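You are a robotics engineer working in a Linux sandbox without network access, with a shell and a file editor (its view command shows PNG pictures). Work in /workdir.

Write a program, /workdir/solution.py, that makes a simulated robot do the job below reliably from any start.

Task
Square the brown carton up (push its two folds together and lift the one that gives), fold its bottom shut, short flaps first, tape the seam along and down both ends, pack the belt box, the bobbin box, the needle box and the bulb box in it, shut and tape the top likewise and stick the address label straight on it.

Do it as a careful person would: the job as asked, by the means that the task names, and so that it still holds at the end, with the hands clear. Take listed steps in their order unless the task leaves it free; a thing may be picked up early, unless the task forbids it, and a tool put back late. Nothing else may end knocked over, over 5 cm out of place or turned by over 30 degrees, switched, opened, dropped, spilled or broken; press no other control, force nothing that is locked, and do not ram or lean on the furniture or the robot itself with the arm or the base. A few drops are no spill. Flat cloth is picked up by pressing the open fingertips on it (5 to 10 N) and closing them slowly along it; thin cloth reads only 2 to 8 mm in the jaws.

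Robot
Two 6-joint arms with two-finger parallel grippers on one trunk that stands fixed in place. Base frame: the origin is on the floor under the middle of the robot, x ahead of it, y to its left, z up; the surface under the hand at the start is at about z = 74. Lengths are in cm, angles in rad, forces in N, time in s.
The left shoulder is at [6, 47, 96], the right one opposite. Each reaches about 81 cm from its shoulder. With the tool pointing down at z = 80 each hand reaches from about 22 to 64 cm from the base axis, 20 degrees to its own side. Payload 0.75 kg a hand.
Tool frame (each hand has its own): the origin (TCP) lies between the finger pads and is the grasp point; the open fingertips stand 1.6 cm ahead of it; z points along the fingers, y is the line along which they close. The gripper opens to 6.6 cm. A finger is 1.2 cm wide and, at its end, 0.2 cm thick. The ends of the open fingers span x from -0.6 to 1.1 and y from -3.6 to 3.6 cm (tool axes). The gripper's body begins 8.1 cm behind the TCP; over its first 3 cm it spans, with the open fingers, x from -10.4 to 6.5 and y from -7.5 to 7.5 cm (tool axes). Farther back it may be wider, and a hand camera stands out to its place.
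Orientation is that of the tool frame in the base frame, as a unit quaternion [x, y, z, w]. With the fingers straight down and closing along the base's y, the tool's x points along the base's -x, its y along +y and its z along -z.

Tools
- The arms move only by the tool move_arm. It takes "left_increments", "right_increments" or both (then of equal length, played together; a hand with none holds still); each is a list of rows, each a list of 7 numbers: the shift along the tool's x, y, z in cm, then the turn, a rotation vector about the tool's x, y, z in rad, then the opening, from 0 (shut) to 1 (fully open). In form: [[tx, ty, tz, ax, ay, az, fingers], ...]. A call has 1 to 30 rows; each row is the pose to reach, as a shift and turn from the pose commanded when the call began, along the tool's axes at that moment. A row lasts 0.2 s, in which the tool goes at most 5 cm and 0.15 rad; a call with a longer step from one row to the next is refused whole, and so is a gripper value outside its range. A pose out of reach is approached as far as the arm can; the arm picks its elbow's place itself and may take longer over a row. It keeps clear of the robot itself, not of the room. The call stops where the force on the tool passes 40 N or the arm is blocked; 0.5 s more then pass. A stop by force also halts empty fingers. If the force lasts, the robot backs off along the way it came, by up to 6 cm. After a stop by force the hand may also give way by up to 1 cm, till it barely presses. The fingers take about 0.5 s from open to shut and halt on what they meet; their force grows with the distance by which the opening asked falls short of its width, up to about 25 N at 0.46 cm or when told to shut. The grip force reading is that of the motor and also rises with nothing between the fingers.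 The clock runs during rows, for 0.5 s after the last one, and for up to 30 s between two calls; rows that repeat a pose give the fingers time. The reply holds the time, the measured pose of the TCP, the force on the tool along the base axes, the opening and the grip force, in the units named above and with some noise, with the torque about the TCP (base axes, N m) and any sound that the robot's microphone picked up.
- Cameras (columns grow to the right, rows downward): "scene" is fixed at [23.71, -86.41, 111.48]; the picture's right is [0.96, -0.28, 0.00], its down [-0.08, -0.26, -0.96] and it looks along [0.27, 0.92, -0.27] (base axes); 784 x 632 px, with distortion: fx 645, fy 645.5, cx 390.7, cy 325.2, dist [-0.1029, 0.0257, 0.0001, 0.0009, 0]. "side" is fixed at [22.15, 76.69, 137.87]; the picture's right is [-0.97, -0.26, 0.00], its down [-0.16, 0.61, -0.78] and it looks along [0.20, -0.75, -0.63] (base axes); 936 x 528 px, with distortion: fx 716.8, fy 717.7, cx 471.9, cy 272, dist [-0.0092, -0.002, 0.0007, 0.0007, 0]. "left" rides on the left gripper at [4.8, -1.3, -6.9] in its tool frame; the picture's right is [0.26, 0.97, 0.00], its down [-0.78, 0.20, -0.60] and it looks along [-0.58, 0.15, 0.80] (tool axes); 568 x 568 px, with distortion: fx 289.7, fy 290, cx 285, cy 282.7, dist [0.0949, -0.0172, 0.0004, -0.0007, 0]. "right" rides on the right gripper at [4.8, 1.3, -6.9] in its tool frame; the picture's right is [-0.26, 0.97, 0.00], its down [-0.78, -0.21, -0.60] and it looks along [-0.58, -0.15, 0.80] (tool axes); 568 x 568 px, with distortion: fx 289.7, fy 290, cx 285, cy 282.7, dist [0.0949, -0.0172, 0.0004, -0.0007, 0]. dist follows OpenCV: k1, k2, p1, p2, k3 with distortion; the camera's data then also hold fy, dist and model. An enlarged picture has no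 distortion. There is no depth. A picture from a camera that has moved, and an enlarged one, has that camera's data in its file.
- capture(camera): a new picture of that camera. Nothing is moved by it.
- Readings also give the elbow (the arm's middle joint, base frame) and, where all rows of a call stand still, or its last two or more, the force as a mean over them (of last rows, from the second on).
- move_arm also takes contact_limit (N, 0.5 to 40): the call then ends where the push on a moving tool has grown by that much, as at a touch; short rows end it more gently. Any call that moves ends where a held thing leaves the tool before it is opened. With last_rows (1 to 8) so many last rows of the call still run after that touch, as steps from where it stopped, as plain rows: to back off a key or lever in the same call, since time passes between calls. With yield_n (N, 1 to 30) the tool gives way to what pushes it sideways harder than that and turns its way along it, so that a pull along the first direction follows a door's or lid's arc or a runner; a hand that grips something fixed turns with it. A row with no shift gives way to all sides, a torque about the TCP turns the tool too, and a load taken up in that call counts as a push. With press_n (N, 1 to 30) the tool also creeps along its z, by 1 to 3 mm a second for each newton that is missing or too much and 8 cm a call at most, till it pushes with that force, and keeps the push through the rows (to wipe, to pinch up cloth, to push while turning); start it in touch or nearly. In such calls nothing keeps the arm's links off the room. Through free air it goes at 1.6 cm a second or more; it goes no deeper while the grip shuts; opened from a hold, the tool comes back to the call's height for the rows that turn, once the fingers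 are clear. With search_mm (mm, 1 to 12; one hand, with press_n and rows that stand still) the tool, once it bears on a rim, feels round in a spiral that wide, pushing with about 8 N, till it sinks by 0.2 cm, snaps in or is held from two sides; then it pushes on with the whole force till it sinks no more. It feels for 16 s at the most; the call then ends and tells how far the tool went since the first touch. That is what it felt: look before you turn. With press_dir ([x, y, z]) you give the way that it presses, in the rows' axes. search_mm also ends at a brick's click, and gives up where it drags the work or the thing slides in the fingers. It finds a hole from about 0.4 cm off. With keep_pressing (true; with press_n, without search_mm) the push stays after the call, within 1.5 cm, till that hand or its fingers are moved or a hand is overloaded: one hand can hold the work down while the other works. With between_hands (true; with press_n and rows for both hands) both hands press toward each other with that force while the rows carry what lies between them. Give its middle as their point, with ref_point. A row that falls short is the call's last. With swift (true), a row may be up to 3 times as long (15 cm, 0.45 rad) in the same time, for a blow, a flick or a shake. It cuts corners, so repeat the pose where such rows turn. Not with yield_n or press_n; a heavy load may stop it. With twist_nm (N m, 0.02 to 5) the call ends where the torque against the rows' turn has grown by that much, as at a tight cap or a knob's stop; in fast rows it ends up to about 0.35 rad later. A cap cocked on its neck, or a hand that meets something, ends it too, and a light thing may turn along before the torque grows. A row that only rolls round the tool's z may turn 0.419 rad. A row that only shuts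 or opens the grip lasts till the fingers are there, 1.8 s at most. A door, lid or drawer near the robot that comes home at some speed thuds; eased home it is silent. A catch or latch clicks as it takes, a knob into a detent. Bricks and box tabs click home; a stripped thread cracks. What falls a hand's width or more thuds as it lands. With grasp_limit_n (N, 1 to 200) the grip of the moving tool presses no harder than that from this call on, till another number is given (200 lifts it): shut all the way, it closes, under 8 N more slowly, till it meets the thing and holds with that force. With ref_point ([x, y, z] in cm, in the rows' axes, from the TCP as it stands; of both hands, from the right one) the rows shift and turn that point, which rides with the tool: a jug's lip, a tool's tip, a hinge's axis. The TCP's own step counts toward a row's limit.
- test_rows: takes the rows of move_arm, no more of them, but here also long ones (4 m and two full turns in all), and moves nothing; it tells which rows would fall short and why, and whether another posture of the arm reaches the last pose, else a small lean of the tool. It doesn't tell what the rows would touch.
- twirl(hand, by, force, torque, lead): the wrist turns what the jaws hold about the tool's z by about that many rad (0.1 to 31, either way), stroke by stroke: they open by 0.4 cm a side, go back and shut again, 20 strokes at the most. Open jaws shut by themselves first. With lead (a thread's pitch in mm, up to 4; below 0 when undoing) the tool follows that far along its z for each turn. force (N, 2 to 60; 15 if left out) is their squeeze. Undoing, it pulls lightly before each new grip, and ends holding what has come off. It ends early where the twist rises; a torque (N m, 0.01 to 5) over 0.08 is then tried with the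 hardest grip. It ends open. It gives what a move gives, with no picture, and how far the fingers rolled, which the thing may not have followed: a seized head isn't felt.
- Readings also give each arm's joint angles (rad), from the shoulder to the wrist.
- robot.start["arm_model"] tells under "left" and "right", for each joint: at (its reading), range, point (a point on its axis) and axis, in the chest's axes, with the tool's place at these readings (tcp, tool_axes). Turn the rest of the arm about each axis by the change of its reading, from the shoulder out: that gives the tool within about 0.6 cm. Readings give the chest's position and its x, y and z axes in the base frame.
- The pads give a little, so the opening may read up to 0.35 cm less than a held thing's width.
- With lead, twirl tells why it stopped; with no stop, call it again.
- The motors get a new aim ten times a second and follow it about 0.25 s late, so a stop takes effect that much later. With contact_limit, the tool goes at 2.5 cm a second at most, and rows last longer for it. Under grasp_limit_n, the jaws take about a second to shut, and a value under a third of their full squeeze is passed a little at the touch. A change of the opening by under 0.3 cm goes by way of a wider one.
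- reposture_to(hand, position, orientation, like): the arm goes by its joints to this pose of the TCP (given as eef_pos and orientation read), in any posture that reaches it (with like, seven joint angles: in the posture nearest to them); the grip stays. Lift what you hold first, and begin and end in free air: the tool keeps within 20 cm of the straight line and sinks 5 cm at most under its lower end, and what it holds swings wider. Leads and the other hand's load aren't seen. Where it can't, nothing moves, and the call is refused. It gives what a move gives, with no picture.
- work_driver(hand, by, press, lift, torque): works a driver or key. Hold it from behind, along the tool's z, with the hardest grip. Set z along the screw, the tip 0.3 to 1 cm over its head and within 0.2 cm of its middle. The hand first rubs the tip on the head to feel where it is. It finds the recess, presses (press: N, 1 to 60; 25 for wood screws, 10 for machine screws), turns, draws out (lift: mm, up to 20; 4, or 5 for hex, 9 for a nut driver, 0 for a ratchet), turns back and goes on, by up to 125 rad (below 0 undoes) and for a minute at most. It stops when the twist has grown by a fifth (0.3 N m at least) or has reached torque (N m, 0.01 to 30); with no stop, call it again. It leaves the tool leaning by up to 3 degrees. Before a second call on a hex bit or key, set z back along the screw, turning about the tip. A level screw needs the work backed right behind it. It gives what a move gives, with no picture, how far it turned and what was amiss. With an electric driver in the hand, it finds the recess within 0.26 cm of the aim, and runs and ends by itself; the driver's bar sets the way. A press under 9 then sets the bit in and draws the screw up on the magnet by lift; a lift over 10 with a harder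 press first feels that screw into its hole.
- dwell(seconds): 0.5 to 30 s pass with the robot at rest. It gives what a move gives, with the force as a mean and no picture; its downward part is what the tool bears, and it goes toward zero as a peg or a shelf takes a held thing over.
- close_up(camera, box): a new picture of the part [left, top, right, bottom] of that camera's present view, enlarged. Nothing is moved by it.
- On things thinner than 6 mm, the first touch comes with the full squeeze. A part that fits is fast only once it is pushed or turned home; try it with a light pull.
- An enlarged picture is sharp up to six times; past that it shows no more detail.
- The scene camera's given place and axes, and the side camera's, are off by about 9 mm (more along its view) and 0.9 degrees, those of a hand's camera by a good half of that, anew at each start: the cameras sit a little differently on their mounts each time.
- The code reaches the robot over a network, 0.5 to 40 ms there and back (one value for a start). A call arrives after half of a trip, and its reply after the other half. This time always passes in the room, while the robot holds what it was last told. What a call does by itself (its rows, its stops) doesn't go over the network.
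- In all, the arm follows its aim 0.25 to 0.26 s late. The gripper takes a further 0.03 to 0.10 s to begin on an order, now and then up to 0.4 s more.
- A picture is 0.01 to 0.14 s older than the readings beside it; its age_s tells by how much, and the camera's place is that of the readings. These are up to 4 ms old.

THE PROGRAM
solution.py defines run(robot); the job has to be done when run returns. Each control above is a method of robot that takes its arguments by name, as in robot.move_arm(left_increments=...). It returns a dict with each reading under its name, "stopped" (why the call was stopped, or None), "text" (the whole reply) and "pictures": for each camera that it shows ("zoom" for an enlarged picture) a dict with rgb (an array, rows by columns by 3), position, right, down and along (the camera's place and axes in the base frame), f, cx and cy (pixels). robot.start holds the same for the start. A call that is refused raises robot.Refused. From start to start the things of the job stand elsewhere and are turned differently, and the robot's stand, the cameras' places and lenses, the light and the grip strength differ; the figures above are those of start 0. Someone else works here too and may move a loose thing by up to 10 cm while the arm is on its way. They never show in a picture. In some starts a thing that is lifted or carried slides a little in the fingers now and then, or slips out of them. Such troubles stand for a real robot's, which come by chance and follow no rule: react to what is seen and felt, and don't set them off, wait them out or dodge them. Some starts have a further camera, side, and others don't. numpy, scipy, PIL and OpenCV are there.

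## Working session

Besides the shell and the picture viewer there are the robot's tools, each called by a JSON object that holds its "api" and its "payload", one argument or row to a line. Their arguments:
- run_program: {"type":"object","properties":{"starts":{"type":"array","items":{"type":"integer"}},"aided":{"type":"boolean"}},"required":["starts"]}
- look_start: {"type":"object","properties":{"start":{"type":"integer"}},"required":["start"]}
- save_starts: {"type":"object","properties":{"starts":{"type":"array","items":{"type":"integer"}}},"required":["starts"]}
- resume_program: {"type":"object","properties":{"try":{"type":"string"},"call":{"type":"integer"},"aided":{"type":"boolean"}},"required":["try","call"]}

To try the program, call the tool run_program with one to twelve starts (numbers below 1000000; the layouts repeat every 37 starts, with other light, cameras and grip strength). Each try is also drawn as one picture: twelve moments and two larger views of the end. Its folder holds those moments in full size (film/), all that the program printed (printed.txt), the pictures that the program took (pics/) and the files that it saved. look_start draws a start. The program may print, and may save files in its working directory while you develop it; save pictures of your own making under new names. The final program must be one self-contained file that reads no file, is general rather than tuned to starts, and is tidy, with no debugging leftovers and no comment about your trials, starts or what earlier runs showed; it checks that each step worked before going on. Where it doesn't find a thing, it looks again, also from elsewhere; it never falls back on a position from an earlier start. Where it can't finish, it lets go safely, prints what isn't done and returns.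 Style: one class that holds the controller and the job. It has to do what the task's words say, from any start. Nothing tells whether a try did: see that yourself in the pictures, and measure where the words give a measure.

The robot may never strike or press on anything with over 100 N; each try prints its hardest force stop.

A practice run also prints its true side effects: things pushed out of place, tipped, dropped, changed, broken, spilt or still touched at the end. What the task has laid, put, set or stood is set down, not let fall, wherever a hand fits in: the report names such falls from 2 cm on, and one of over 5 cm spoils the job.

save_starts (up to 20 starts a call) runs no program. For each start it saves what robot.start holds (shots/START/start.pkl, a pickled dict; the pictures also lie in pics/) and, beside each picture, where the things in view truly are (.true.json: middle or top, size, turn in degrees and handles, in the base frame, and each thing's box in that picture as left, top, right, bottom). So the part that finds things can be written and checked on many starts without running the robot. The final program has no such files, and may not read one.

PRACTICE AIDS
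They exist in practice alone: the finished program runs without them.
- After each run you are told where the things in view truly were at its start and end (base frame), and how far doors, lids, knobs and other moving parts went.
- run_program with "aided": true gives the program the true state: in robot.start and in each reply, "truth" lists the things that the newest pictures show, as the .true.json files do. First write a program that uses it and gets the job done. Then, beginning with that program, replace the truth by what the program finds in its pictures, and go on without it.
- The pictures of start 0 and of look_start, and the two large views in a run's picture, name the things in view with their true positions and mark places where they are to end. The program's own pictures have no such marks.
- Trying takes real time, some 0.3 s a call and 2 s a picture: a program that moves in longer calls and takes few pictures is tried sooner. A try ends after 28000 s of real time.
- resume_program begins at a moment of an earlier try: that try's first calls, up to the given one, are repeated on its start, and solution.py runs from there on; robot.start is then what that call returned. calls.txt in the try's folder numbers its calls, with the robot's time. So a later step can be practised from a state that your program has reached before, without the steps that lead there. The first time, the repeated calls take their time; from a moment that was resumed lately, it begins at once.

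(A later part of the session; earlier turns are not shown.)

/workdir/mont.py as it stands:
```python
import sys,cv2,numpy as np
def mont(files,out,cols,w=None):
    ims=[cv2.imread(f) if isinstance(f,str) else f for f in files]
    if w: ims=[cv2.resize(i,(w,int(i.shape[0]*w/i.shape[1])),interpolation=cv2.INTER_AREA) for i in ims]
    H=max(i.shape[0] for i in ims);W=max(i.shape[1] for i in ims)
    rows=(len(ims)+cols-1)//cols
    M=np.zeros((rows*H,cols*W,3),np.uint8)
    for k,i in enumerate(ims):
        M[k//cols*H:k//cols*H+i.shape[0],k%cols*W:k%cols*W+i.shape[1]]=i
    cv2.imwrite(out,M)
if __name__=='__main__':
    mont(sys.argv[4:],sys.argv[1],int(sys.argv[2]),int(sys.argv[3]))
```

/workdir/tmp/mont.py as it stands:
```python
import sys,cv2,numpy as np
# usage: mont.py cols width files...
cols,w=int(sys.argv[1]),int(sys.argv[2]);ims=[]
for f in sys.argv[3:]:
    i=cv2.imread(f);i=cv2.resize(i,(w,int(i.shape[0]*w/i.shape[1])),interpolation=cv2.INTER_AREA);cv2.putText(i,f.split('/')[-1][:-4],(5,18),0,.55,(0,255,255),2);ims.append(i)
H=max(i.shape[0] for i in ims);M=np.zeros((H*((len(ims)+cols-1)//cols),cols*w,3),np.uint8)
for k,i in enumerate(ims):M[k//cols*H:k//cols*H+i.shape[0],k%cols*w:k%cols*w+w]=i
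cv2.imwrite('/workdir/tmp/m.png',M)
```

{"api": "run_program", "payload": {
  "starts": [60,61,62,63,64,65]
}}

```text
start 60: the program ran to its end; ended at 959 s after 565 calls; force stops 0; side effects: none; picture: runs/116_start60/film.png
truly, at the start (base frame, cm): brown carton middle [45.7, 6.5, 74.2], turned -80.0 degrees; belt box middle [51.0, 33.5, 75.9], turned -89.0 degrees; brown carton inside top [41.3, 5.7, 81.8], turned -80.0 degrees; bobbin box middle [42.4, 33.2, 75.8], turned -94.0 degrees; needle box middle [32.5, 38.1, 75.6], turned -3.0 degrees; bulb box middle [32.4, 29.6, 76.1], turned 2.0 degrees; address label middle [67.5, -20.4, 81.5], turned -98.0 degrees; brown carton back bottom flap middle [39.7, -9.8, 75.1], turned to 0.0 degrees (shut 90.0, open 0.0); brown carton front bottom flap middle [37.0, 4.9, 74.2], turned to 0.0 degrees (shut 90.0, open 0.0); order tray middle [41.0, 33.7, 74.6], turned -91.0 degrees; brown carton back wall middle [48.4, -8.2, 75.1], turned to 178.0 degrees (shut 90.0, open 0.0); brown carton left bottom flap middle [36.7, 8.4, 74.8], turned to 0.0 degrees (shut 90.0, open 0.0); brown carton left wall middle [45.1, 10.0, 74.8], turned to 2.0 degrees (shut 90.0, open 0.0); brown carton back top flap middle [57.2, -6.6, 75.1], turned to 0.0 degrees (shut 90.0, open 0.0); brown carton right top flap middle [57.4, -10.1, 74.4], turned to -0.0 degrees (shut 90.0, open 0.0); brown carton front top flap middle [54.5, 8.1, 74.2], turned to 0.0 degrees (shut 90.0, open 0.0)
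truly, at the end (base frame, cm): brown carton middle [31.7, -15.8, 79.2], turned 140.0 degrees; belt box middle [38.6, -12.3, 76.1], turned 50.0 degrees; bobbin box middle [33.3, -8.3, 76.1], turned -130.0 degrees; needle box middle [36.5, -10.0, 78.6], turned -130.0 degrees; bulb box middle [36.8, -9.9, 81.5], turned -129.0 degrees; address label middle [34.5, -12.0, 84.5], turned -130.0 degrees; brown carton front top flap middle [34.1, -12.8, 84.3], turned to 90.4 degrees (shut 90.0, open 0.0); brown carton left top flap middle [42.2, -14.6, 83.7], turned to 93.0 degrees (shut 90.0, open 0.0); order tray middle [41.0, 33.7, 74.6], turned -91.0 degrees; red tape gun middle [47.6, -37.2, 76.9], turned -1.0 degrees; brown carton left wall middle [45.2, -17.0, 79.2], turned to 89.7 degrees (shut 90.0, open 0.0); brown carton back top flap middle [39.1, -6.9, 84.3], turned to 90.2 degrees (shut 90.0, open 0.0); brown carton right top flap middle [31.0, -5.1, 83.9], turned to 90.6 degrees (shut 90.0, open 0.0); brown carton left bottom flap middle [42.2, -14.6, 74.5], turned to 89.7 degrees (shut 90.0, open 0.0); brown carton front bottom flap middle [34.1, -12.8, 74.2], turned to 90.0 degrees (shut 90.0, open 0.0); folded blue t-shirt middle [42.9, -61.5, 77.1], turned -89.0 degrees
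truly, parts that move: brown carton back bottom flap turns from 90 (shut) to 0 (open) degrees: 0 at the start, -7.6 to 90.7 on the way, 90 at the end; brown carton front bottom flap turns from 90 (shut) to 0 (open) degrees: 0 at the start, -1.4 to 90.6 on the way, 90 at the end; brown carton back wall turns from 90 (shut) to 0 (open) degrees: 178 at the start, 45 to 178 on the way, 90.3 at the end; brown carton left bottom flap turns from 90 (shut) to 0 (open) degrees: 0 at the start, -2.7 to 149.8 on the way, 89.7 at the end; brown carton left wall turns from 90 (shut) to 0 (open) degrees: 2 at the start, 2 to 135 on the way, 89.7 at the end; brown carton back top flap turns from 90 (shut) to 0 (open) degrees: 0 at the start, -71.5 to 90.6 on the way, 90.2 at the end; brown carton right top flap turns from 90 (shut) to 0 (open) degrees: -0 at the start, -0 to 147.2 on the way, 90.6 at the end; brown carton front top flap turns from 90 (shut) to 0 (open) degrees: 0 at the start, -69.6 to 90.5 on the way, 90.4 at the end
The carton is packed, taped and labelled.

start 61: the program ran to its end; ended at 1181 s after 692 calls; force stops 0; side effects: none; picture: runs/116_start61/film.png
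truly, at the start (base frame, cm): brown carton middle [43.6, -1.1, 74.2], turned -82.0 degrees; belt box middle [53.3, 26.4, 75.9], turned -90.0 degrees; brown carton inside top [39.2, -1.7, 81.8], turned -82.0 degrees; bobbin box middle [44.8, 26.2, 75.8], turned -95.0 degrees; needle box middle [34.9, 31.3, 75.6], turned -4.0 degrees; bulb box middle [34.6, 22.8, 76.1], turned 1.0 degrees; address label middle [64.5, -26.0, 81.5], turned -81.0 degrees; order tray middle [43.3, 26.7, 74.6], turned -92.0 degrees; brown carton left wall middle [43.1, 2.4, 74.8], turned to 2.0 degrees (shut 90.0, open 0.0); brown carton left bottom flap middle [34.7, 1.2, 74.8], turned to 0.0 degrees (shut 90.0, open 0.0); brown carton left top flap middle [51.5, 3.5, 74.8], turned to 0.0 degrees (shut 90.0, open 0.0); brown carton front bottom flap middle [34.8, -2.3, 74.2], turned to 0.0 degrees (shut 90.0, open 0.0); brown carton back bottom flap middle [36.9, -17.2, 75.1], turned to 0.0 degrees (shut 90.0, open 0.0); brown carton front top flap middle [52.4, 0.1, 74.2], turned to 0.0 degrees (shut 90.0, open 0.0); brown carton right bottom flap middle [37.7, -20.6, 74.4], turned to -0.0 degrees (shut 90.0, open 0.0); brown carton back wall middle [45.7, -15.9, 75.1], turned to 178.0 degrees (shut 90.0, open 0.0)
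truly, at the end (base frame, cm): brown carton middle [34.2, -19.1, 79.2], turned 136.0 degrees; belt box middle [41.5, -16.1, 76.2], turned 47.0 degrees; brown carton inside top [39.6, -13.6, 74.8], turned 136.0 degrees; bobbin box middle [36.6, -11.4, 76.1], turned -134.0 degrees; needle box middle [40.0, -13.2, 78.6], turned -134.0 degrees; bulb box middle [39.3, -13.5, 81.4], turned -134.0 degrees; address label middle [37.1, -15.4, 84.5], turned -134.0 degrees; brown carton front top flap middle [36.9, -16.3, 84.3], turned to 90.4 degrees (shut 90.0, open 0.0); brown carton left top flap middle [44.8, -18.7, 83.7], turned to 93.9 degrees (shut 90.0, open 0.0); brown carton left wall middle [47.6, -21.3, 79.2], turned to 89.6 degrees (shut 90.0, open 0.0); red tape gun middle [47.9, -41.6, 76.9], turned -3.0 degrees; order tray middle [43.3, 26.7, 74.6], turned -92.0 degrees; brown carton back top flap middle [42.2, -10.7, 84.3], turned to 90.3 degrees (shut 90.0, open 0.0); brown carton right top flap middle [34.3, -8.4, 83.8], turned to 91.4 degrees (shut 90.0, open 0.0); brown carton front bottom flap middle [36.9, -16.3, 74.2], turned to 90.0 degrees (shut 90.0, open 0.0); brown carton left bottom flap middle [44.8, -18.7, 74.5], turned to 89.7 degrees (shut 90.0, open 0.0)
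truly, parts that move: brown carton left wall turns from 90 (shut) to 0 (open) degrees: 2 at the start, 2 to 135 on the way, 89.6 at the end; brown carton left bottom flap turns from 90 (shut) to 0 (open) degrees: 0 at the start, -7.8 to 148.9 on the way, 89.7 at the end; brown carton left top flap turns from 90 (shut) to 0 (open) degrees: 0 at the start, -1.6 to 155.2 on the way, 93.9 at the end; brown carton front bottom flap turns from 90 (shut) to 0 (open) degrees: 0 at the start, -1.4 to 90.6 on the way, 90 at the end; brown carton back bottom flap turns from 90 (shut) to 0 (open) degrees: 0 at the start, -6.8 to 90.7 on the way, 90 at the end; brown carton front top flap turns from 90 (shut) to 0 (open) degrees: 0 at the start, -64.5 to 90.6 on the way, 90.4 at the end; brown carton right bottom flap turns from 90 (shut) to 0 (open) degrees: -0 at the start, -2.4 to 154.6 on the way, 89.7 at the end; brown carton back wall turns from 90 (shut) to 0 (open) degrees: 178 at the start, 45 to 178 on the way, 90.4 at the end
Could not check the top's tape: a stretch of the seam is bare.
The carton is packed, taped and labelled.

start 62: the program ran to its end; ended at 1208 s after 589 calls; force stops 0; side effects: none; picture: runs/116_start62/film.png
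truly, at the start (base frame, cm): brown carton middle [43.7, -5.8, 74.2], turned -82.0 degrees; belt box middle [54.8, 20.5, 75.9], turned -91.0 degrees; brown carton inside top [39.3, -6.4, 81.8], turned -82.0 degrees; bobbin box middle [46.2, 20.5, 75.8], turned -96.0 degrees; needle box middle [36.5, 25.7, 75.6], turned -5.0 degrees; bulb box middle [36.0, 17.3, 76.1], turned 0.0 degrees; address label middle [63.7, -30.2, 81.5], turned -91.0 degrees; order tray middle [44.8, 21.1, 74.6], turned -93.0 degrees; brown carton back bottom flap middle [37.0, -21.8, 75.1], turned to 0.0 degrees (shut 90.0, open 0.0); brown carton front bottom flap middle [34.9, -7.0, 74.2], turned to 0.0 degrees (shut 90.0, open 0.0); brown carton left bottom flap middle [34.8, -3.5, 74.8], turned to 0.0 degrees (shut 90.0, open 0.0); brown carton right bottom flap middle [37.8, -25.3, 74.4], turned to -0.0 degrees (shut 90.0, open 0.0); brown carton back wall middle [45.8, -20.6, 75.1], turned to 178.0 degrees (shut 90.0, open 0.0); brown carton left wall middle [43.2, -2.3, 74.8], turned to 2.0 degrees (shut 90.0, open 0.0); brown carton right wall middle [46.2, -24.1, 74.4], turned to 2.0 degrees (shut 90.0, open 0.0); brown carton left top flap middle [51.7, -1.1, 74.8], turned to 0.0 degrees (shut 90.0, open 0.0)
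truly, at the end (base frame, cm): brown carton middle [43.7, -5.8, 74.2], turned -82.0 degrees; belt box middle [54.8, 20.5, 75.9], turned -91.0 degrees; brown carton inside top [39.3, -6.4, 81.8], turned -82.0 degrees; bobbin box middle [46.2, 20.5, 75.8], turned -96.0 degrees; needle box middle [36.5, 25.7, 75.6], turned -5.0 degrees; bulb box middle [36.0, 17.3, 76.1], turned 0.0 degrees; address label middle [63.7, -30.2, 81.5], turned -91.0 degrees; red tape gun middle [44.4, -46.4, 76.9], turned -1.0 degrees; brown carton right bottom flap middle [37.8, -25.3, 74.4], turned to -0.0 degrees (shut 90.0, open 0.0); brown carton back bottom flap middle [37.0, -21.8, 75.1], turned to 0.0 degrees (shut 90.0, open 0.0); brown carton right wall middle [46.2, -24.1, 74.4], turned to 2.0 degrees (shut 90.0, open 0.0); brown carton back wall middle [45.8, -20.6, 75.1], turned to 178.0 degrees (shut 90.0, open 0.0); order tray middle [44.8, 21.1, 74.6], turned -93.0 degrees; brown carton right top flap middle [54.7, -22.9, 74.4], turned to -0.0 degrees (shut 90.0, open 0.0); brown carton back top flap middle [54.6, -19.4, 75.1], turned to 0.0 degrees (shut 90.0, open 0.0); brown carton front bottom flap middle [34.9, -7.0, 74.2], turned to 0.0 degrees (shut 90.0, open 0.0)
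truly, parts that move: brown carton back bottom flap turns from 90 (shut) to 0 (open) degrees: 0 at the start, 0 to 0 on the way, 0 at the end; brown carton front bottom flap turns from 90 (shut) to 0 (open) degrees: 0 at the start, 0 to 0 on the way, 0 at the end; brown carton left bottom flap turns from 90 (shut) to 0 (open) degrees: 0 at the start, 0 to 0 on the way, 0 at the end; brown carton right bottom flap turns from 90 (shut) to 0 (open) degrees: -0 at the start, -0 to -0 on the way, -0 at the end; brown carton back wall turns from 90 (shut) to 0 (open) degrees: 178 at the start, 178 to 178 on the way, 178 at the end; brown carton left wall turns from 90 (shut) to 0 (open) degrees: 2 at the start, 2 to 2 on the way, 2 at the end; brown carton right wall turns from 90 (shut) to 0 (open) degrees: 2 at the start, 2 to 2 on the way, 2 at the end; brown carton left top flap turns from 90 (shut) to 0 (open) degrees: 0 at the start, 0 to 0 on the way, 0 at the end
Could not find the things: the flat carton could not be measured.
Could not find the things: the flat carton could not be measured.
Could not find the things: the flat carton could not be measured.
Could not find the things: the flat carton could not be measured.
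Not done: find the things; ease the carton's creases; push its folds together; stand it up; square it; move the carton to shut its bottom; fold the short bottom flaps; fold the long bottom flaps; make room to tape the bottom; take the tape gun; hold the bottom shut; tape the bottom; put the tape gun back; check the bottom's tape; turn the carton over; spread its flaps; pack the belt box; see the belt box in the carton; pack the bobbin box; see the bobbin box in the carton; pack the needle box; see the needle box in the carton; pack the bulb box; see the bulb box in the carton; move the carton to shut its top; fold the short top flaps; fold the long top flaps; make room to tape the top; take the tape gun; hold the top shut; tape the top; put the tape gun back; check the top's tape; take the address label; lay it on the carton; press it on.

start 63: the program ran to its end; ended at 1067 s after 628 calls; force stops 0; side effects: none; picture: runs/116_start63/film.png
truly, at the start (base frame, cm): brown carton middle [48.5, -2.5, 74.2], turned -83.0 degrees; belt box middle [56.6, 21.5, 75.9], turned -96.0 degrees; brown carton inside top [44.1, -3.0, 81.8], turned -83.0 degrees; bobbin box middle [48.1, 22.2, 75.8], turned -101.0 degrees; needle box middle [38.8, 28.3, 75.6], turned -10.0 degrees; bulb box middle [37.6, 19.9, 76.1], turned -5.0 degrees; address label middle [72.6, -30.1, 81.5], turned -87.0 degrees; brown carton back bottom flap middle [41.5, -18.4, 75.1], turned to 0.0 degrees (shut 90.0, open 0.0); order tray middle [46.7, 22.9, 74.6], turned -98.0 degrees; brown carton front bottom flap middle [39.7, -3.6, 74.2], turned to 0.0 degrees (shut 90.0, open 0.0); brown carton right bottom flap middle [42.3, -21.9, 74.4], turned to -0.0 degrees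 (shut 90.0, open 0.0); brown carton left bottom flap middle [39.6, 0.0, 74.8], turned to 0.0 degrees (shut 90.0, open 0.0); brown carton back wall middle [50.3, -17.4, 75.1], turned to 178.0 degrees (shut 90.0, open 0.0); brown carton right wall middle [50.7, -20.9, 74.4], turned to 2.0 degrees (shut 90.0, open 0.0); brown carton left wall middle [48.1, 1.0, 74.8], turned to 2.0 degrees (shut 90.0, open 0.0); brown carton back top flap middle [59.1, -16.3, 75.1], turned to 0.0 degrees (shut 90.0, open 0.0)
truly, at the end (base frame, cm): brown carton middle [35.3, -16.2, 79.2], turned 146.0 degrees; belt box middle [42.3, -12.2, 76.2], turned -126.0 degrees; brown carton inside top [39.6, -9.8, 74.8], turned 146.0 degrees; bobbin box middle [36.5, -8.4, 76.1], turned -123.0 degrees; needle box middle [39.7, -9.7, 78.6], turned 57.0 degrees; bulb box middle [39.2, -9.6, 81.5], turned -122.0 degrees; address label middle [37.5, -12.7, 84.5], turned -123.0 degrees; brown carton front top flap middle [37.5, -13.0, 84.3], turned to 90.4 degrees (shut 90.0, open 0.0); brown carton left top flap middle [45.6, -13.9, 83.7], turned to 92.9 degrees (shut 90.0, open 0.0); red tape gun middle [48.4, -48.4, 76.9], turned 8.0 degrees; brown carton left wall middle [48.8, -16.0, 79.2], turned to 88.8 degrees (shut 90.0, open 0.0); order tray middle [46.7, 23.1, 74.6], turned -98.0 degrees; brown carton right top flap middle [33.4, -5.6, 83.9], turned to 90.5 degrees (shut 90.0, open 0.0); brown carton back top flap middle [41.5, -6.5, 84.3], turned to 90.3 degrees (shut 90.0, open 0.0); brown carton front bottom flap middle [37.5, -13.0, 74.2], turned to 90.0 degrees (shut 90.0, open 0.0); brown carton left bottom flap middle [45.6, -13.9, 74.5], turned to 89.7 degrees (shut 90.0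, open 0.0)
truly, parts that move: brown carton back bottom flap turns from 90 (shut) to 0 (open) degrees: 0 at the start, -9 to 90.5 on the way, 90 at the end; brown carton front bottom flap turns from 90 (shut) to 0 (open) degrees: 0 at the start, -1.5 to 90.5 on the way, 90 at the end; brown carton right bottom flap turns from 90 (shut) to 0 (open) degrees: -0 at the start, -2.6 to 153.3 on the way, 89.7 at the end; brown carton left bottom flap turns from 90 (shut) to 0 (open) degrees: 0 at the start, -2.5 to 153.1 on the way, 89.7 at the end; brown carton back wall turns from 90 (shut) to 0 (open) degrees: 178 at the start, 45 to 178 on the way, 91.2 at the end; brown carton right wall turns from 90 (shut) to 0 (open) degrees: 2 at the start, 2 to 135 on the way, 88.8 at the end; brown carton left wall turns from 90 (shut) to 0 (open) degrees: 2 at the start, 2 to 135 on the way, 88.8 at the end; brown carton back top flap turns from 90 (shut) to 0 (open) degrees: 0 at the start, -69.7 to 90.5 on the way, 90.3 at the end
The carton is packed, taped and labelled.

start 64: the program ran to its end; ended at 1062 s after 590 calls; force stops 0; side effects: none; picture: runs/116_start64/film.png
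truly, at the start (base frame, cm): brown carton middle [37.2, -3.2, 74.2], turned -95.0 degrees; belt box middle [47.8, 20.4, 75.9], turned -86.0 degrees; brown carton inside top [32.7, -2.9, 81.8], turned -95.0 degrees; bobbin box middle [39.3, 19.7, 75.8], turned -91.0 degrees; needle box middle [29.2, 24.1, 75.6], turned 0.0 degrees; bulb box middle [29.4, 15.6, 76.1], turned 5.0 degrees; address label middle [58.8, -30.8, 81.5], turned -84.0 degrees; brown carton back wall middle [36.0, -18.2, 75.1], turned to 178.0 degrees (shut 90.0, open 0.0); brown carton back bottom flap middle [27.1, -17.4, 75.1], turned to 0.0 degrees (shut 90.0, open 0.0); order tray middle [37.8, 20.1, 74.6], turned -88.0 degrees; brown carton right wall middle [35.7, -21.7, 74.4], turned to 2.0 degrees (shut 90.0, open 0.0); brown carton right bottom flap middle [27.2, -21.0, 74.4], turned to -0.0 degrees (shut 90.0, open 0.0); brown carton front bottom flap middle [28.3, -2.5, 74.2], turned to 0.0 degrees (shut 90.0, open 0.0); brown carton back top flap middle [44.8, -18.9, 75.1], turned to 0.0 degrees (shut 90.0, open 0.0); brown carton left wall middle [37.5, 0.3, 74.8], turned to 2.0 degrees (shut 90.0, open 0.0); brown carton left bottom flap middle [29.0, 1.0, 74.8], turned to 0.0 degrees (shut 90.0, open 0.0)
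truly, at the end (base frame, cm): brown carton middle [32.6, -12.0, 79.2], turned 143.0 degrees; belt box middle [39.2, -8.1, 76.1], turned 54.0 degrees; brown carton inside top [37.3, -5.9, 74.8], turned 143.0 degrees; bobbin box middle [34.1, -4.5, 76.1], turned -127.0 degrees; needle box middle [37.7, -6.0, 78.6], turned -127.0 degrees; bulb box middle [37.3, -6.0, 81.5], turned 48.0 degrees; address label middle [35.2, -8.3, 84.5], turned -127.0 degrees; red tape gun middle [44.0, -50.2, 76.9], turned 0.0 degrees; brown carton front top flap middle [34.9, -8.9, 84.3], turned to 90.6 degrees (shut 90.0, open 0.0); order tray middle [37.8, 20.1, 74.6], turned -88.0 degrees; brown carton left top flap middle [43.2, -10.3, 83.6], turned to 95.4 degrees (shut 90.0, open 0.0); brown carton left wall middle [46.2, -12.6, 79.2], turned to 90.0 degrees (shut 90.0, open 0.0); brown carton back top flap middle [39.6, -2.8, 84.3], turned to 90.5 degrees (shut 90.0, open 0.0); label feeder middle [61.4, -30.5, 77.7], turned -84.0 degrees; brown carton right top flap middle [31.4, -1.4, 83.7], turned to 93.8 degrees (shut 90.0, open 0.0); brown carton front bottom flap middle [34.9, -8.9, 74.2], turned to 90.0 degrees (shut 90.0, open 0.0)
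truly, parts that move: brown carton back wall turns from 90 (shut) to 0 (open) degrees: 178 at the start, 45 to 178 on the way, 90 at the end; brown carton back bottom flap turns from 90 (shut) to 0 (open) degrees: 0 at the start, -1.5 to 90.7 on the way, 90 at the end; brown carton right wall turns from 90 (shut) to 0 (open) degrees: 2 at the start, 2 to 135 on the way, 90 at the end; brown carton right bottom flap turns from 90 (shut) to 0 (open) degrees: -0 at the start, -2.4 to 155.5 on the way, 89.7 at the end; brown carton front bottom flap turns from 90 (shut) to 0 (open) degrees: 0 at the start, -1.5 to 90.7 on the way, 90 at the end; brown carton back top flap turns from 90 (shut) to 0 (open) degrees: 0 at the start, -70.6 to 90.7 on the way, 90.5 at the end; brown carton left wall turns from 90 (shut) to 0 (open) degrees: 2 at the start, 2 to 135 on the way, 90 at the end; brown carton left bottom flap turns from 90 (shut) to 0 (open) degrees: 0 at the start, -1.7 to 154.8 on the way, 89.7 at the end
The carton is packed, taped and labelled.

start 65: the program ran to its end; ended at 1003 s after 621 calls; force stops 0; side effects: none; picture: runs/116_start65/film.png
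truly, at the start (base frame, cm): brown carton middle [44.6, -0.2, 74.2], turned -86.0 degrees; belt box middle [50.2, 28.4, 75.9], turned -89.0 degrees; brown carton inside top [40.1, -0.4, 81.8], turned -86.0 degrees; bobbin box middle [41.7, 28.1, 75.8], turned -94.0 degrees; needle box middle [31.8, 33.0, 75.6], turned -3.0 degrees; bulb box middle [31.6, 24.5, 76.1], turned 2.0 degrees; address label middle [66.5, -26.4, 81.5], turned -86.0 degrees; order tray middle [40.2, 28.6, 74.6], turned -91.0 degrees; brown carton left bottom flap middle [35.9, 2.8, 74.8], turned to 0.0 degrees (shut 90.0, open 0.0); brown carton front bottom flap middle [35.7, -0.7, 74.2], turned to 0.0 degrees (shut 90.0, open 0.0); brown carton back bottom flap middle [36.7, -15.7, 75.1], turned to 0.0 degrees (shut 90.0, open 0.0); brown carton left wall middle [44.4, 3.3, 74.8], turned to 2.0 degrees (shut 90.0, open 0.0); brown carton right bottom flap middle [37.3, -19.2, 74.4], turned to -0.0 degrees (shut 90.0, open 0.0); brown carton back wall middle [45.6, -15.1, 75.1], turned to 178.0 degrees (shut 90.0, open 0.0); brown carton right wall middle [45.8, -18.6, 74.4], turned to 2.0 degrees (shut 90.0, open 0.0); brown carton left top flap middle [52.8, 3.9, 74.8], turned to 0.0 degrees (shut 90.0, open 0.0)
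truly, at the end (base frame, cm): brown carton middle [32.7, -16.2, 79.2], turned 140.0 degrees; belt box middle [39.0, -13.1, 76.1], turned 50.0 degrees; brown carton inside top [37.6, -10.3, 74.8], turned 140.0 degrees; bobbin box middle [33.7, -9.2, 76.2], turned 51.0 degrees; needle box middle [37.8, -10.7, 78.6], turned -130.0 degrees; bulb box middle [37.5, -10.2, 81.4], turned -130.0 degrees; address label middle [35.5, -12.7, 84.5], turned -129.0 degrees; red tape gun middle [42.6, -37.6, 76.9], turned 4.0 degrees; brown carton front top flap middle [35.2, -13.3, 84.3], turned to 90.6 degrees (shut 90.0, open 0.0); brown carton left top flap middle [43.4, -15.0, 83.6], turned to 95.3 degrees (shut 90.0, open 0.0); order tray middle [40.2, 28.6, 74.6], turned -91.0 degrees; brown carton left wall middle [46.3, -17.4, 79.2], turned to 90.1 degrees (shut 90.0, open 0.0); brown carton back top flap middle [40.1, -7.4, 84.3], turned to 90.5 degrees (shut 90.0, open 0.0); brown carton right top flap middle [32.0, -5.6, 83.7], turned to 94.0 degrees (shut 90.0, open 0.0); brown carton front bottom flap middle [35.2, -13.3, 74.2], turned to 90.0 degrees (shut 90.0, open 0.0); brown carton left bottom flap middle [43.3, -15.0, 74.5], turned to 89.7 degrees (shut 90.0, open 0.0)
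truly, parts that move: brown carton left bottom flap turns from 90 (shut) to 0 (open) degrees: 0 at the start, -2.5 to 153.4 on the way, 89.7 at the end; brown carton front bottom flap turns from 90 (shut) to 0 (open) degrees: 0 at the start, -1.5 to 90.7 on the way, 90 at the end; brown carton back bottom flap turns from 90 (shut) to 0 (open) degrees: 0 at the start, -8.8 to 90.7 on the way, 90 at the end; brown carton left wall turns from 90 (shut) to 0 (open) degrees: 2 at the start, 2 to 135 on the way, 90.1 at the end; brown carton right bottom flap turns from 90 (shut) to 0 (open) degrees: -0 at the start, -2.7 to 151.1 on the way, 89.7 at the end; brown carton back wall turns from 90 (shut) to 0 (open) degrees: 178 at the start, 45 to 178 on the way, 89.9 at the end; brown carton right wall turns from 90 (shut) to 0 (open) degrees: 2 at the start, 2 to 135 on the way, 90.1 at the end; brown carton left top flap turns from 90 (shut) to 0 (open) degrees: 0 at the start, -0.7 to 156.7 on the way, 95.3 at the end
The carton is packed, taped and labelled.
```

```bash
cd /workdir && python tmp/ver.py 116 && cp tmp/m.png tmp/m116.png; P=runs/116_start62/pics; ls $P | grep png | head -24 | tr '\n' ' '; python tmp/mont.py 6 260 $(ls $P/*.png | head -24); cat $(ls $P/*.json | head -3 | tail -1); cat lib/dj.py | head -150
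```

```text
_start60 [('286_', 1, 2), ('546_', 1, 2)]
_start61 [('313_', 1, 2), ('599_', 1, 3), ('671_', 1, 2)]
_start62 []
_start63 [('323_', 1, 2), ('605_', 1, 2)]
_start64 [('300_', 1, 2), ('565_', 1, 4)]
_start65 [('310_', 1, 2), ('601_', 1, 2)]
000_left.png 000_right.png 000_scene.png 000_side.png 001_scene.png 006_left.png 008_left.png 012_left.png 015_left.png 017_left.png 020_left.png 022_left.png 025_left.png 027_left.png 032_left.png 036_right.png 039_right.png 041_right.png 044_right.png 046_right.png 050_right.png 053_right.png 055_right.png 058_right.png {"position": [28.65, -84.72, 117.04], "right": [0.9757, -0.2192, 0.0], "down": [-0.0807, -0.359, -0.9298], "along": [0.2038, 0.9072, -0.368], "f": 673.7, "cx": 390.7, "cy": 325.2, "fy": 674.1, "dist": [-0.1029, 0.0257, 0.0001, 0.0009, 0], "model": "radial", "age_s": 0.127}import pickle,os,glob,json,time,traceback,sys
from job import *
import see
np.set_printoptions(precision=1,suppress=True,linewidth=200)
INDEX='/workdir/runs/states.txt'
def draw(v,solids=None,colour=None):
    im=np.ascontiguousarray(v['rgb'][...,::-1]);im[v['hidden']]=im[v['hidden']]*.7
    if colour: im[cv2.Canny((colour_map(v,colour)>.5).astype(np.uint8)*255,50,100)>0]=(255,0,0)
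    if solids: im[cv2.Canny(silhouette(v,corners(solids))*255,50,100)>0]=(0,255,0)
    return im
class Shell:
    def __init__(s,start): s.start=start
class DJ(Job):
    pried=0.0;shoot=();loud=True;dry=False;edge=28
    level, feet, upper, gun_home, done, way_back, gun_out, bound_for = UPSIDE_DOWN, 0, (0, 0), None, 0, {}, False, None
    def __init__(s,robot):
        if 'arm_model' in robot.start and robot.start.get('t',0)<1e-6:
            super().__init__(robot);s.n=0
        else:
            key=np.r_[robot.start['t']/20,robot.start['left_eef_pos'],robot.start['right_eef_pos']]
            rows=[json.loads(l) for l in open(INDEX)]
            row=min(rows[::-1],key=lambda r:np.abs(np.array(r[1])-key).sum());print('resume',row[0],np.abs(np.array(row[1])-key).sum().round(2))
            s.__dict__.update(pickle.load(open(row[0],'rb')));s.robot=robot;s.last=robot.start;s.limits[5]=-3.034,3.034
        s.shots=[];s.truth={t['name']:t for t in robot.start.get('truth',[])};s.heard=[]
    heard=[]
    def save(s,name):
        d=lambda:{k:v for k,v in s.__dict__.items() if k not in('robot','shots','last','truth','shoot','loud','until','guns','watch','patience','quiet','variant')}
        if s.dry: pickle.dump(d(),open(f'/workdir/tmp/dry/{s.tag}_last.pkl','wb'))
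        else:
            if s.lastcall!='move_arm': s.call('dwell',seconds=.5)
            path=os.path.abspath(f's{s.n}.pkl');pickle.dump(d(),open(path,'wb'))
            key=np.r_[s.last['t']/20,s.last['left_eef_pos'],s.last['right_eef_pos']]
            open(INDEX,'a').write(json.dumps([path,key.tolist(),s.n])+'\n');print(f'== {s.done} {name} #{s.n}')
        if s.until and s.until in name: raise Done()
    def call(s,name,**kw):
        s.n+=1;s.lastcall=name;r=super().call(name,**kw)
        if r.get('pictures'):
            for t in r.get('truth',[]):s.truth[t['name']]=t
            s.moved(r.get('truth',[]))
        if name=='move_arm':
            extra=[l for l in r['text'].split('\n') if not l.startswith(('left_','right_','chest','t:','stops so far')) and 'joints allow' not in l]
            if extra: print('   !',s.n,str(extra)[:150])
        return r
    def moved(s,truth):
        known=s.__dict__.setdefault('known',{})
        for t in truth:
            n=t['name']
            if n.startswith(('brown carton','folded')) or 'centre' not in t or (n=='red tape gun' and s.gun_out) or n==getattr(s,'held_name',0) and s.way_back or (n=='address label' and s.done>32): continue
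            p=np.r_[t['centre'],t.get('tilt',0)/10];o=known.get(n)
            if o is None or np.abs(p-o[0]).max()>.55:
                if o is not None: print(f'   MOVED {n} #{o[1]}..{s.n} by',p[:3]-o[0][:3],'tilt',t.get('tilt'))
                known[n]=[p,s.n]
            else: o[1]=s.n
    def say(s,*w): print('  ',*[round(float(x),2) if isinstance(x,float) else x for x in w])
    def force(s,h): return np.array(s.last[h+'_contact_force'])
    def mark(s,tag,hands=HANDS):
        if len(s.load[RIGHT]) and getattr(s,'guns',0): s.gun_truth(tag)
        elif s.loud: print(tag,'#%d'%s.n,*[f"{h[0]}: tip {s.tip_at(h)} err {s.at(h)[:3,3]-s.goal(h)[:3,3]} F {s.force(h).round(0)} g {s.gap(h)}" for h in hands])
        if s.shoot=='all' or tag in s.shoot: s.snap(tag)
    def boxes(s,tag):
        if not getattr(s,'watch',0) or s.dry: return
        s.truth={};s.look(LEFT);c=s.truth.get('brown carton inside')
        print(tag,s.n,'tip',s.tip_at(LEFT),c and c['top'][:2],*[f"{n[:3]}{t['centre']}t{t['tilt']}" for n in BOXES for t in [s.truth.get(n)] if t and t['centre'][1]<12])
    def gun_truth(s,tag):
        K=s.carton();s.truth={};s.call('capture',camera='scene')
        if 'red tape gun' not in s.truth: s.call('capture',camera='right')
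        g=s.truth.get('red tape gun');T=s.at(RIGHT);est=apply(inv(K)@T@s.held,ROLLER)-Z*TOP
        if not g or s.done not in(11,30): print(tag,'#%d'%s.n,'g',s.gap(RIGHT));return
        def G(x): return T@s.held@pose(x[:3],rot(x[3:]))
        def r(x): return np.r_[apply(G(x),[0,1.5,0])-g['centre'],apply(G(x),[-9.5,0,0])-g['handles'][0],(np.degrees(np.arccos(G(x)[2,2]))-g['tilt'])*.2,(np.abs(G(x)[2,:3])@[15.35,6.25,2.9]*2-np.diff(g['foot_top_z']))*.5,(inv(T)@G(x))[[0,2],1]*4]
        xx=least_squares(r,np.zeros(6)).x;Gt=G(xx);c=s.truth.get('brown carton');Kt=K
        if c:
            Kt=frame(c['centre'][:2],heading(K)+(c['yaw']-heading(K)+90)%180-90,s.level);Kt=Kt@pose(Y*7.67*np.sign((inv(Kt)@K)[1,3]))
        A=inv(Kt)@Gt;B=inv(K)@T@s.held;b=lambda A:np.degrees(np.arctan2(-A[0,0],-A[2,0]))
        print(f' G {tag:8s} #{s.n} est',est,'true',apply(A,ROLLER)-Z*TOP,'axis',np.degrees(A[[0,2],2]).round(),'b %.0f/%.0f'%(b(B),b(A)),'K',(inv(K)@Kt)[:2,3],'%.0f'%heading(inv(K)@Kt),'g',s.gap(RIGHT),'rot',np.degrees(xx[3:]).round(),'cmd',apply(inv(K)@s.goal(RIGHT)@s.held,ROLLER)-Z*TOP)
    def snap(s,tag,centre=None,size=24):
        if centre is None:
            centre=np.mean([T[:3,3] for n,(T,_) in s.solids.items() if n.startswith('carton')] or [np.r_[s.places['carton'][:2],82]],0)
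        v=s.scene_view;uv=project(v,centre);r=size*v['focal'][0]/np.linalg.norm(v['pose'][:3,3]-centre)
        uv=np.clip(uv,[r,r*.85],[783-r,631-r*.85])
        s.truth={};im=s.call('close_up',camera='scene',box=[int(uv[0]-r),int(uv[1]-r*.85),int(uv[0]+r),int(uv[1]+r*.85)])['pictures']['zoom']['rgb']
        s.add(im[...,::-1],tag);s.show(tag)
    def sketch(s,v,solids,colour):
        if not s.dry: s.add(draw(v,solids,colour),'fit')
    def add(s,im,tag):
        im=np.ascontiguousarray(im);cv2.putText(im,f'{tag} #{s.n}',(8,34),0,im.shape[1]/600,(0,255,255),2);s.shots.append(im);cv2.imwrite(f'snap_{len(s.shots):02d}.jpg',im)
    def develop(s,camera,picture):
        v=super().develop(camera,picture)
        if camera=='scene' and v['rgb'].shape[:2]==(632,784): s.scene_view={k:v[k] for k in('pose','focal','centre')}
        VIEWS.append({k:v[k] for k in v});del VIEWS[:-8]
        return v
    def show(s,tag=''):
        o=[]
        for n,t in sorted(s.truth.items()):
            if 'now' in t:
                if abs(t['now'])>1.5 and n not in('brown carton back wall','brown carton left wall'): o.append(''.join(w[0] for w in n.split()[2:])+':%.0f'%t['now'])
            elif n=='brown carton':o.append(f"{t.get('centre')}y{t.get('yaw')}t{t.get('tilt')}")
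        if o:print('   T',tag,' '.join(o))
    def sheet(s,cols=4,w=400):
        ims=[cv2.resize(i,(w,int(i.shape[0]*w/i.shape[1])),interpolation=cv2.INTER_AREA) for i in s.shots]
        if not ims:return
        H=max(i.shape[0] for i in ims);cols=min(cols,len(ims));M=np.zeros((H*((len(ims)+cols-1)//cols),cols*w,3),np.uint8)
        for k,i in enumerate(ims):M[k//cols*H:k//cols*H+i.shape[0],k%cols*w:k%cols*w+w]=i
        cv2.imwrite('sheet.jpg',M);cv2.imwrite('/workdir/tmp/m.png',M)
    def trouble(s,what):
        print('   at',s.n,[f'{x.name}:{x.lineno}' for x in traceback.extract_tb(sys.exc_info()[2])][1:])
        if s.dry: raise Done()
        if hasattr(s,'scene_view'): s.snap('trouble');pickle.dump(VIEWS[-8:],open(f'trouble_{s.n}.pkl','wb'))
        s.troubles=getattr(s,'troubles',0)+1
        if s.troubles>s.patience: raise Done()
    patience=5;until=None
    def drive(s,until=None):
        t0=time.time();s.until=until;s.troubles=0;out=sys.stdout
        if s.quiet: sys.stdout=open('log.txt','w',buffering=1)
        try: s.work()
        except Done: pass
        except Exception: traceback.print_exc(file=sys.stdout);print('CRASH')
        finally:
            s.sheet();print('real %.0fs'%(time.time()-t0));sys.stdout=out
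            if s.quiet: print(*[l[:170] for l in open('log.txt') if l.startswith(('Could','   at ','Not done','The carton','real','CRASH','   label off','   few rips','   bare'))],sep='')
    quiet=False
class Done(Exception): pass
VIEWS=[];GUNS=[]

class Dry(DJ):
    """offline: perfect tracking, things are where they are expected"""
    dry=True;loud=False
        s.__dict__.update(pickle.load(open(path,'rb')));s.shots=[];s.truth={};s.worst={};s.limits[5]=-3.034,3.034;s.last={};s.robot=Shell(0);s.robot.Refused=KeyboardInterrupt;s.done=s.done or 1;s.call('dwell');s.tag=os.path.basename(path)[:2]
    def call(s,name,**kw):
        s.n+=1;s.last=dict(s.last,t=0,stopped=None,text='');s.heard=['rip']*5+['snap']
        for h in HANDS:
            q=np.zeros(7);q[JOINTS]=s.aim[h]-s.offset[h];s.last[h+'_joint angles']=q;T=s.fk(h,q[JOINTS]);s.last[h+'_eef_pos']=T[:3,3];s.last[h+'_orientation']=Rotation.from_matrix(T[:3,:3]).as_quat()
            s.last[h+'_finger_gap']=s.opening[h]*6.6
        return s.last
    def look(s,camera,*a): return {'rgb':np.zeros((2,2,3)),'camera':camera,'pose':s.at(camera)@s.mount[camera] if camera in HANDS else s.scene_view['pose']}
    def find(s,name,h,shape,colour,guess,leeway,views,least=0):
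        s.places[name]=np.array(guess,float);return s.places[name]
    def mark(s,tag,hands=HANDS):
        g={h[0]+':'+k:round(float(v[0]),1) for h in HANDS for k,v in s.gaps(h,s.aim[h],('carton','table')).items() if v[0]<.3}
        if g and 'grip' not in tag and tag!='bent': print('   tight',tag,g)
    def sheet(s): pass
    def sight_gun(s): pass
    def sight_turn(s,*a): return 0
    def sight_label(s): T=s.at(RIGHT)@s.held;s.look_from(LEFT,T[:3,3],26,facing=T[:3,2])
    def check_tape(s): s.park(LEFT)
    def check_box(s,n): pass
    def lift(s,*a,**k): pass
    def has_gun(s): return s.gun_out
    def gap(s,h): return 2.2 if h==RIGHT and s.gun_out else 6.6
```

View /workdir/tmp/m.png

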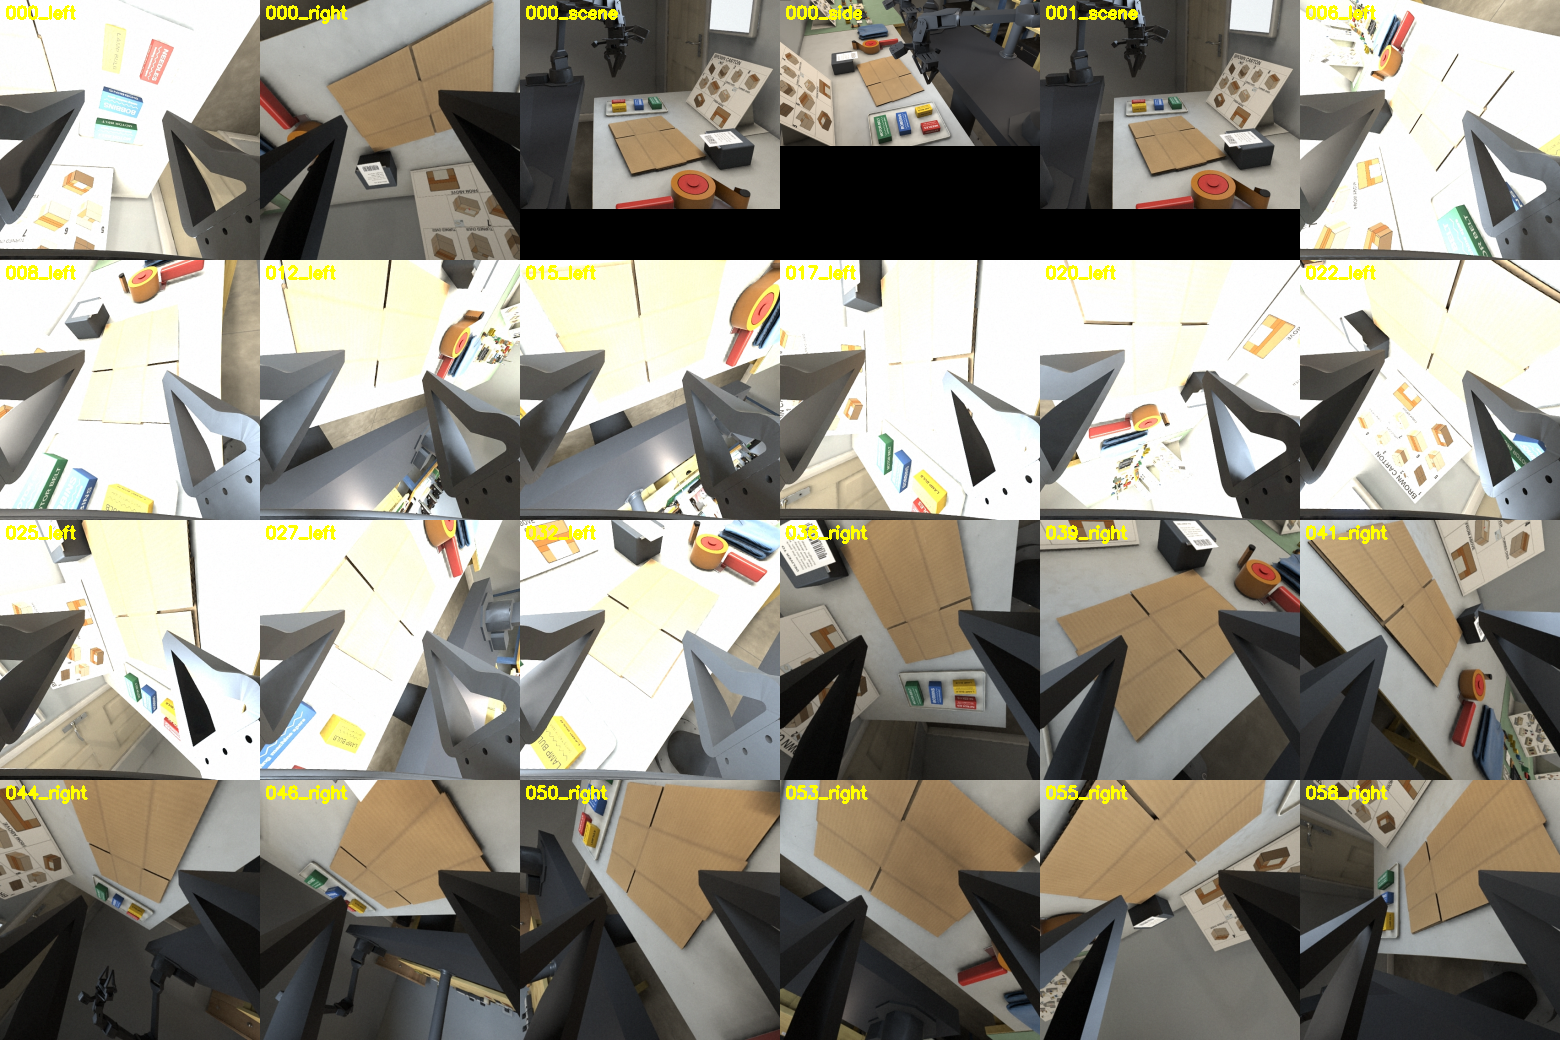

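{"api": "save_starts", "payload": {
  "starts": [100,101,102,103,104,105,106,107,108,109,110,111,112,113,114,115,116,117,118,119]
}}

```text
shots/100: start.pkl, pics/000_scene.true.json, pics/000_right.true.json, pics/000_left.true.json, pics/000_side.true.json
shots/101: start.pkl, pics/000_scene.true.json, pics/000_right.true.json, pics/000_left.true.json, pics/000_side.true.json
shots/102: start.pkl, pics/000_scene.true.json, pics/000_right.true.json, pics/000_left.true.json, pics/000_side.true.json
shots/103: start.pkl, pics/000_scene.true.json, pics/000_right.true.json, pics/000_left.true.json, pics/000_side.true.json
shots/104: start.pkl, pics/000_scene.true.json, pics/000_right.true.json, pics/000_left.true.json, pics/000_side.true.json
shots/105: start.pkl, pics/000_scene.true.json, pics/000_right.true.json, pics/000_left.true.json, pics/000_side.true.json
shots/106: start.pkl, pics/000_scene.true.json, pics/000_right.true.json, pics/000_left.true.json, pics/000_side.true.json
shots/107: start.pkl, pics/000_scene.true.json, pics/000_right.true.json, pics/000_left.true.json, pics/000_side.true.json
shots/108: start.pkl, pics/000_scene.true.json, pics/000_right.true.json, pics/000_left.true.json, pics/000_side.true.json
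shots/109: start.pkl, pics/000_scene.true.json, pics/000_right.true.json, pics/000_left.true.json, pics/000_side.true.json
shots/110: start.pkl, pics/000_scene.true.json, pics/000_right.true.json, pics/000_left.true.json, pics/000_side.true.json
shots/111: start.pkl, pics/000_scene.true.json, pics/000_right.true.json, pics/000_left.true.json, pics/000_side.true.json
shots/112: start.pkl, pics/000_scene.true.json, pics/000_right.true.json, pics/000_left.true.json, pics/000_side.true.json
shots/113: start.pkl, pics/000_scene.true.json, pics/000_right.true.json, pics/000_left.true.json, pics/000_side.true.json
shots/114: start.pkl, pics/000_scene.true.json, pics/000_right.true.json, pics/000_left.true.json, pics/000_side.true.json
shots/115: start.pkl, pics/000_scene.true.json, pics/000_right.true.json, pics/000_left.true.json, pics/000_side.true.json
shots/116: start.pkl, pics/000_scene.true.json, pics/000_right.true.json, pics/000_left.true.json, pics/000_side.true.json
shots/117: start.pkl, pics/000_scene.true.json, pics/000_right.true.json, pics/000_left.true.json, pics/000_side.true.json
shots/118: start.pkl, pics/000_scene.true.json, pics/000_right.true.json, pics/000_left.true.json, pics/000_side.true.json
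shots/119: start.pkl, pics/000_scene.true.json, pics/000_right.true.json, pics/000_left.true.json, pics/000_side.true.json
```

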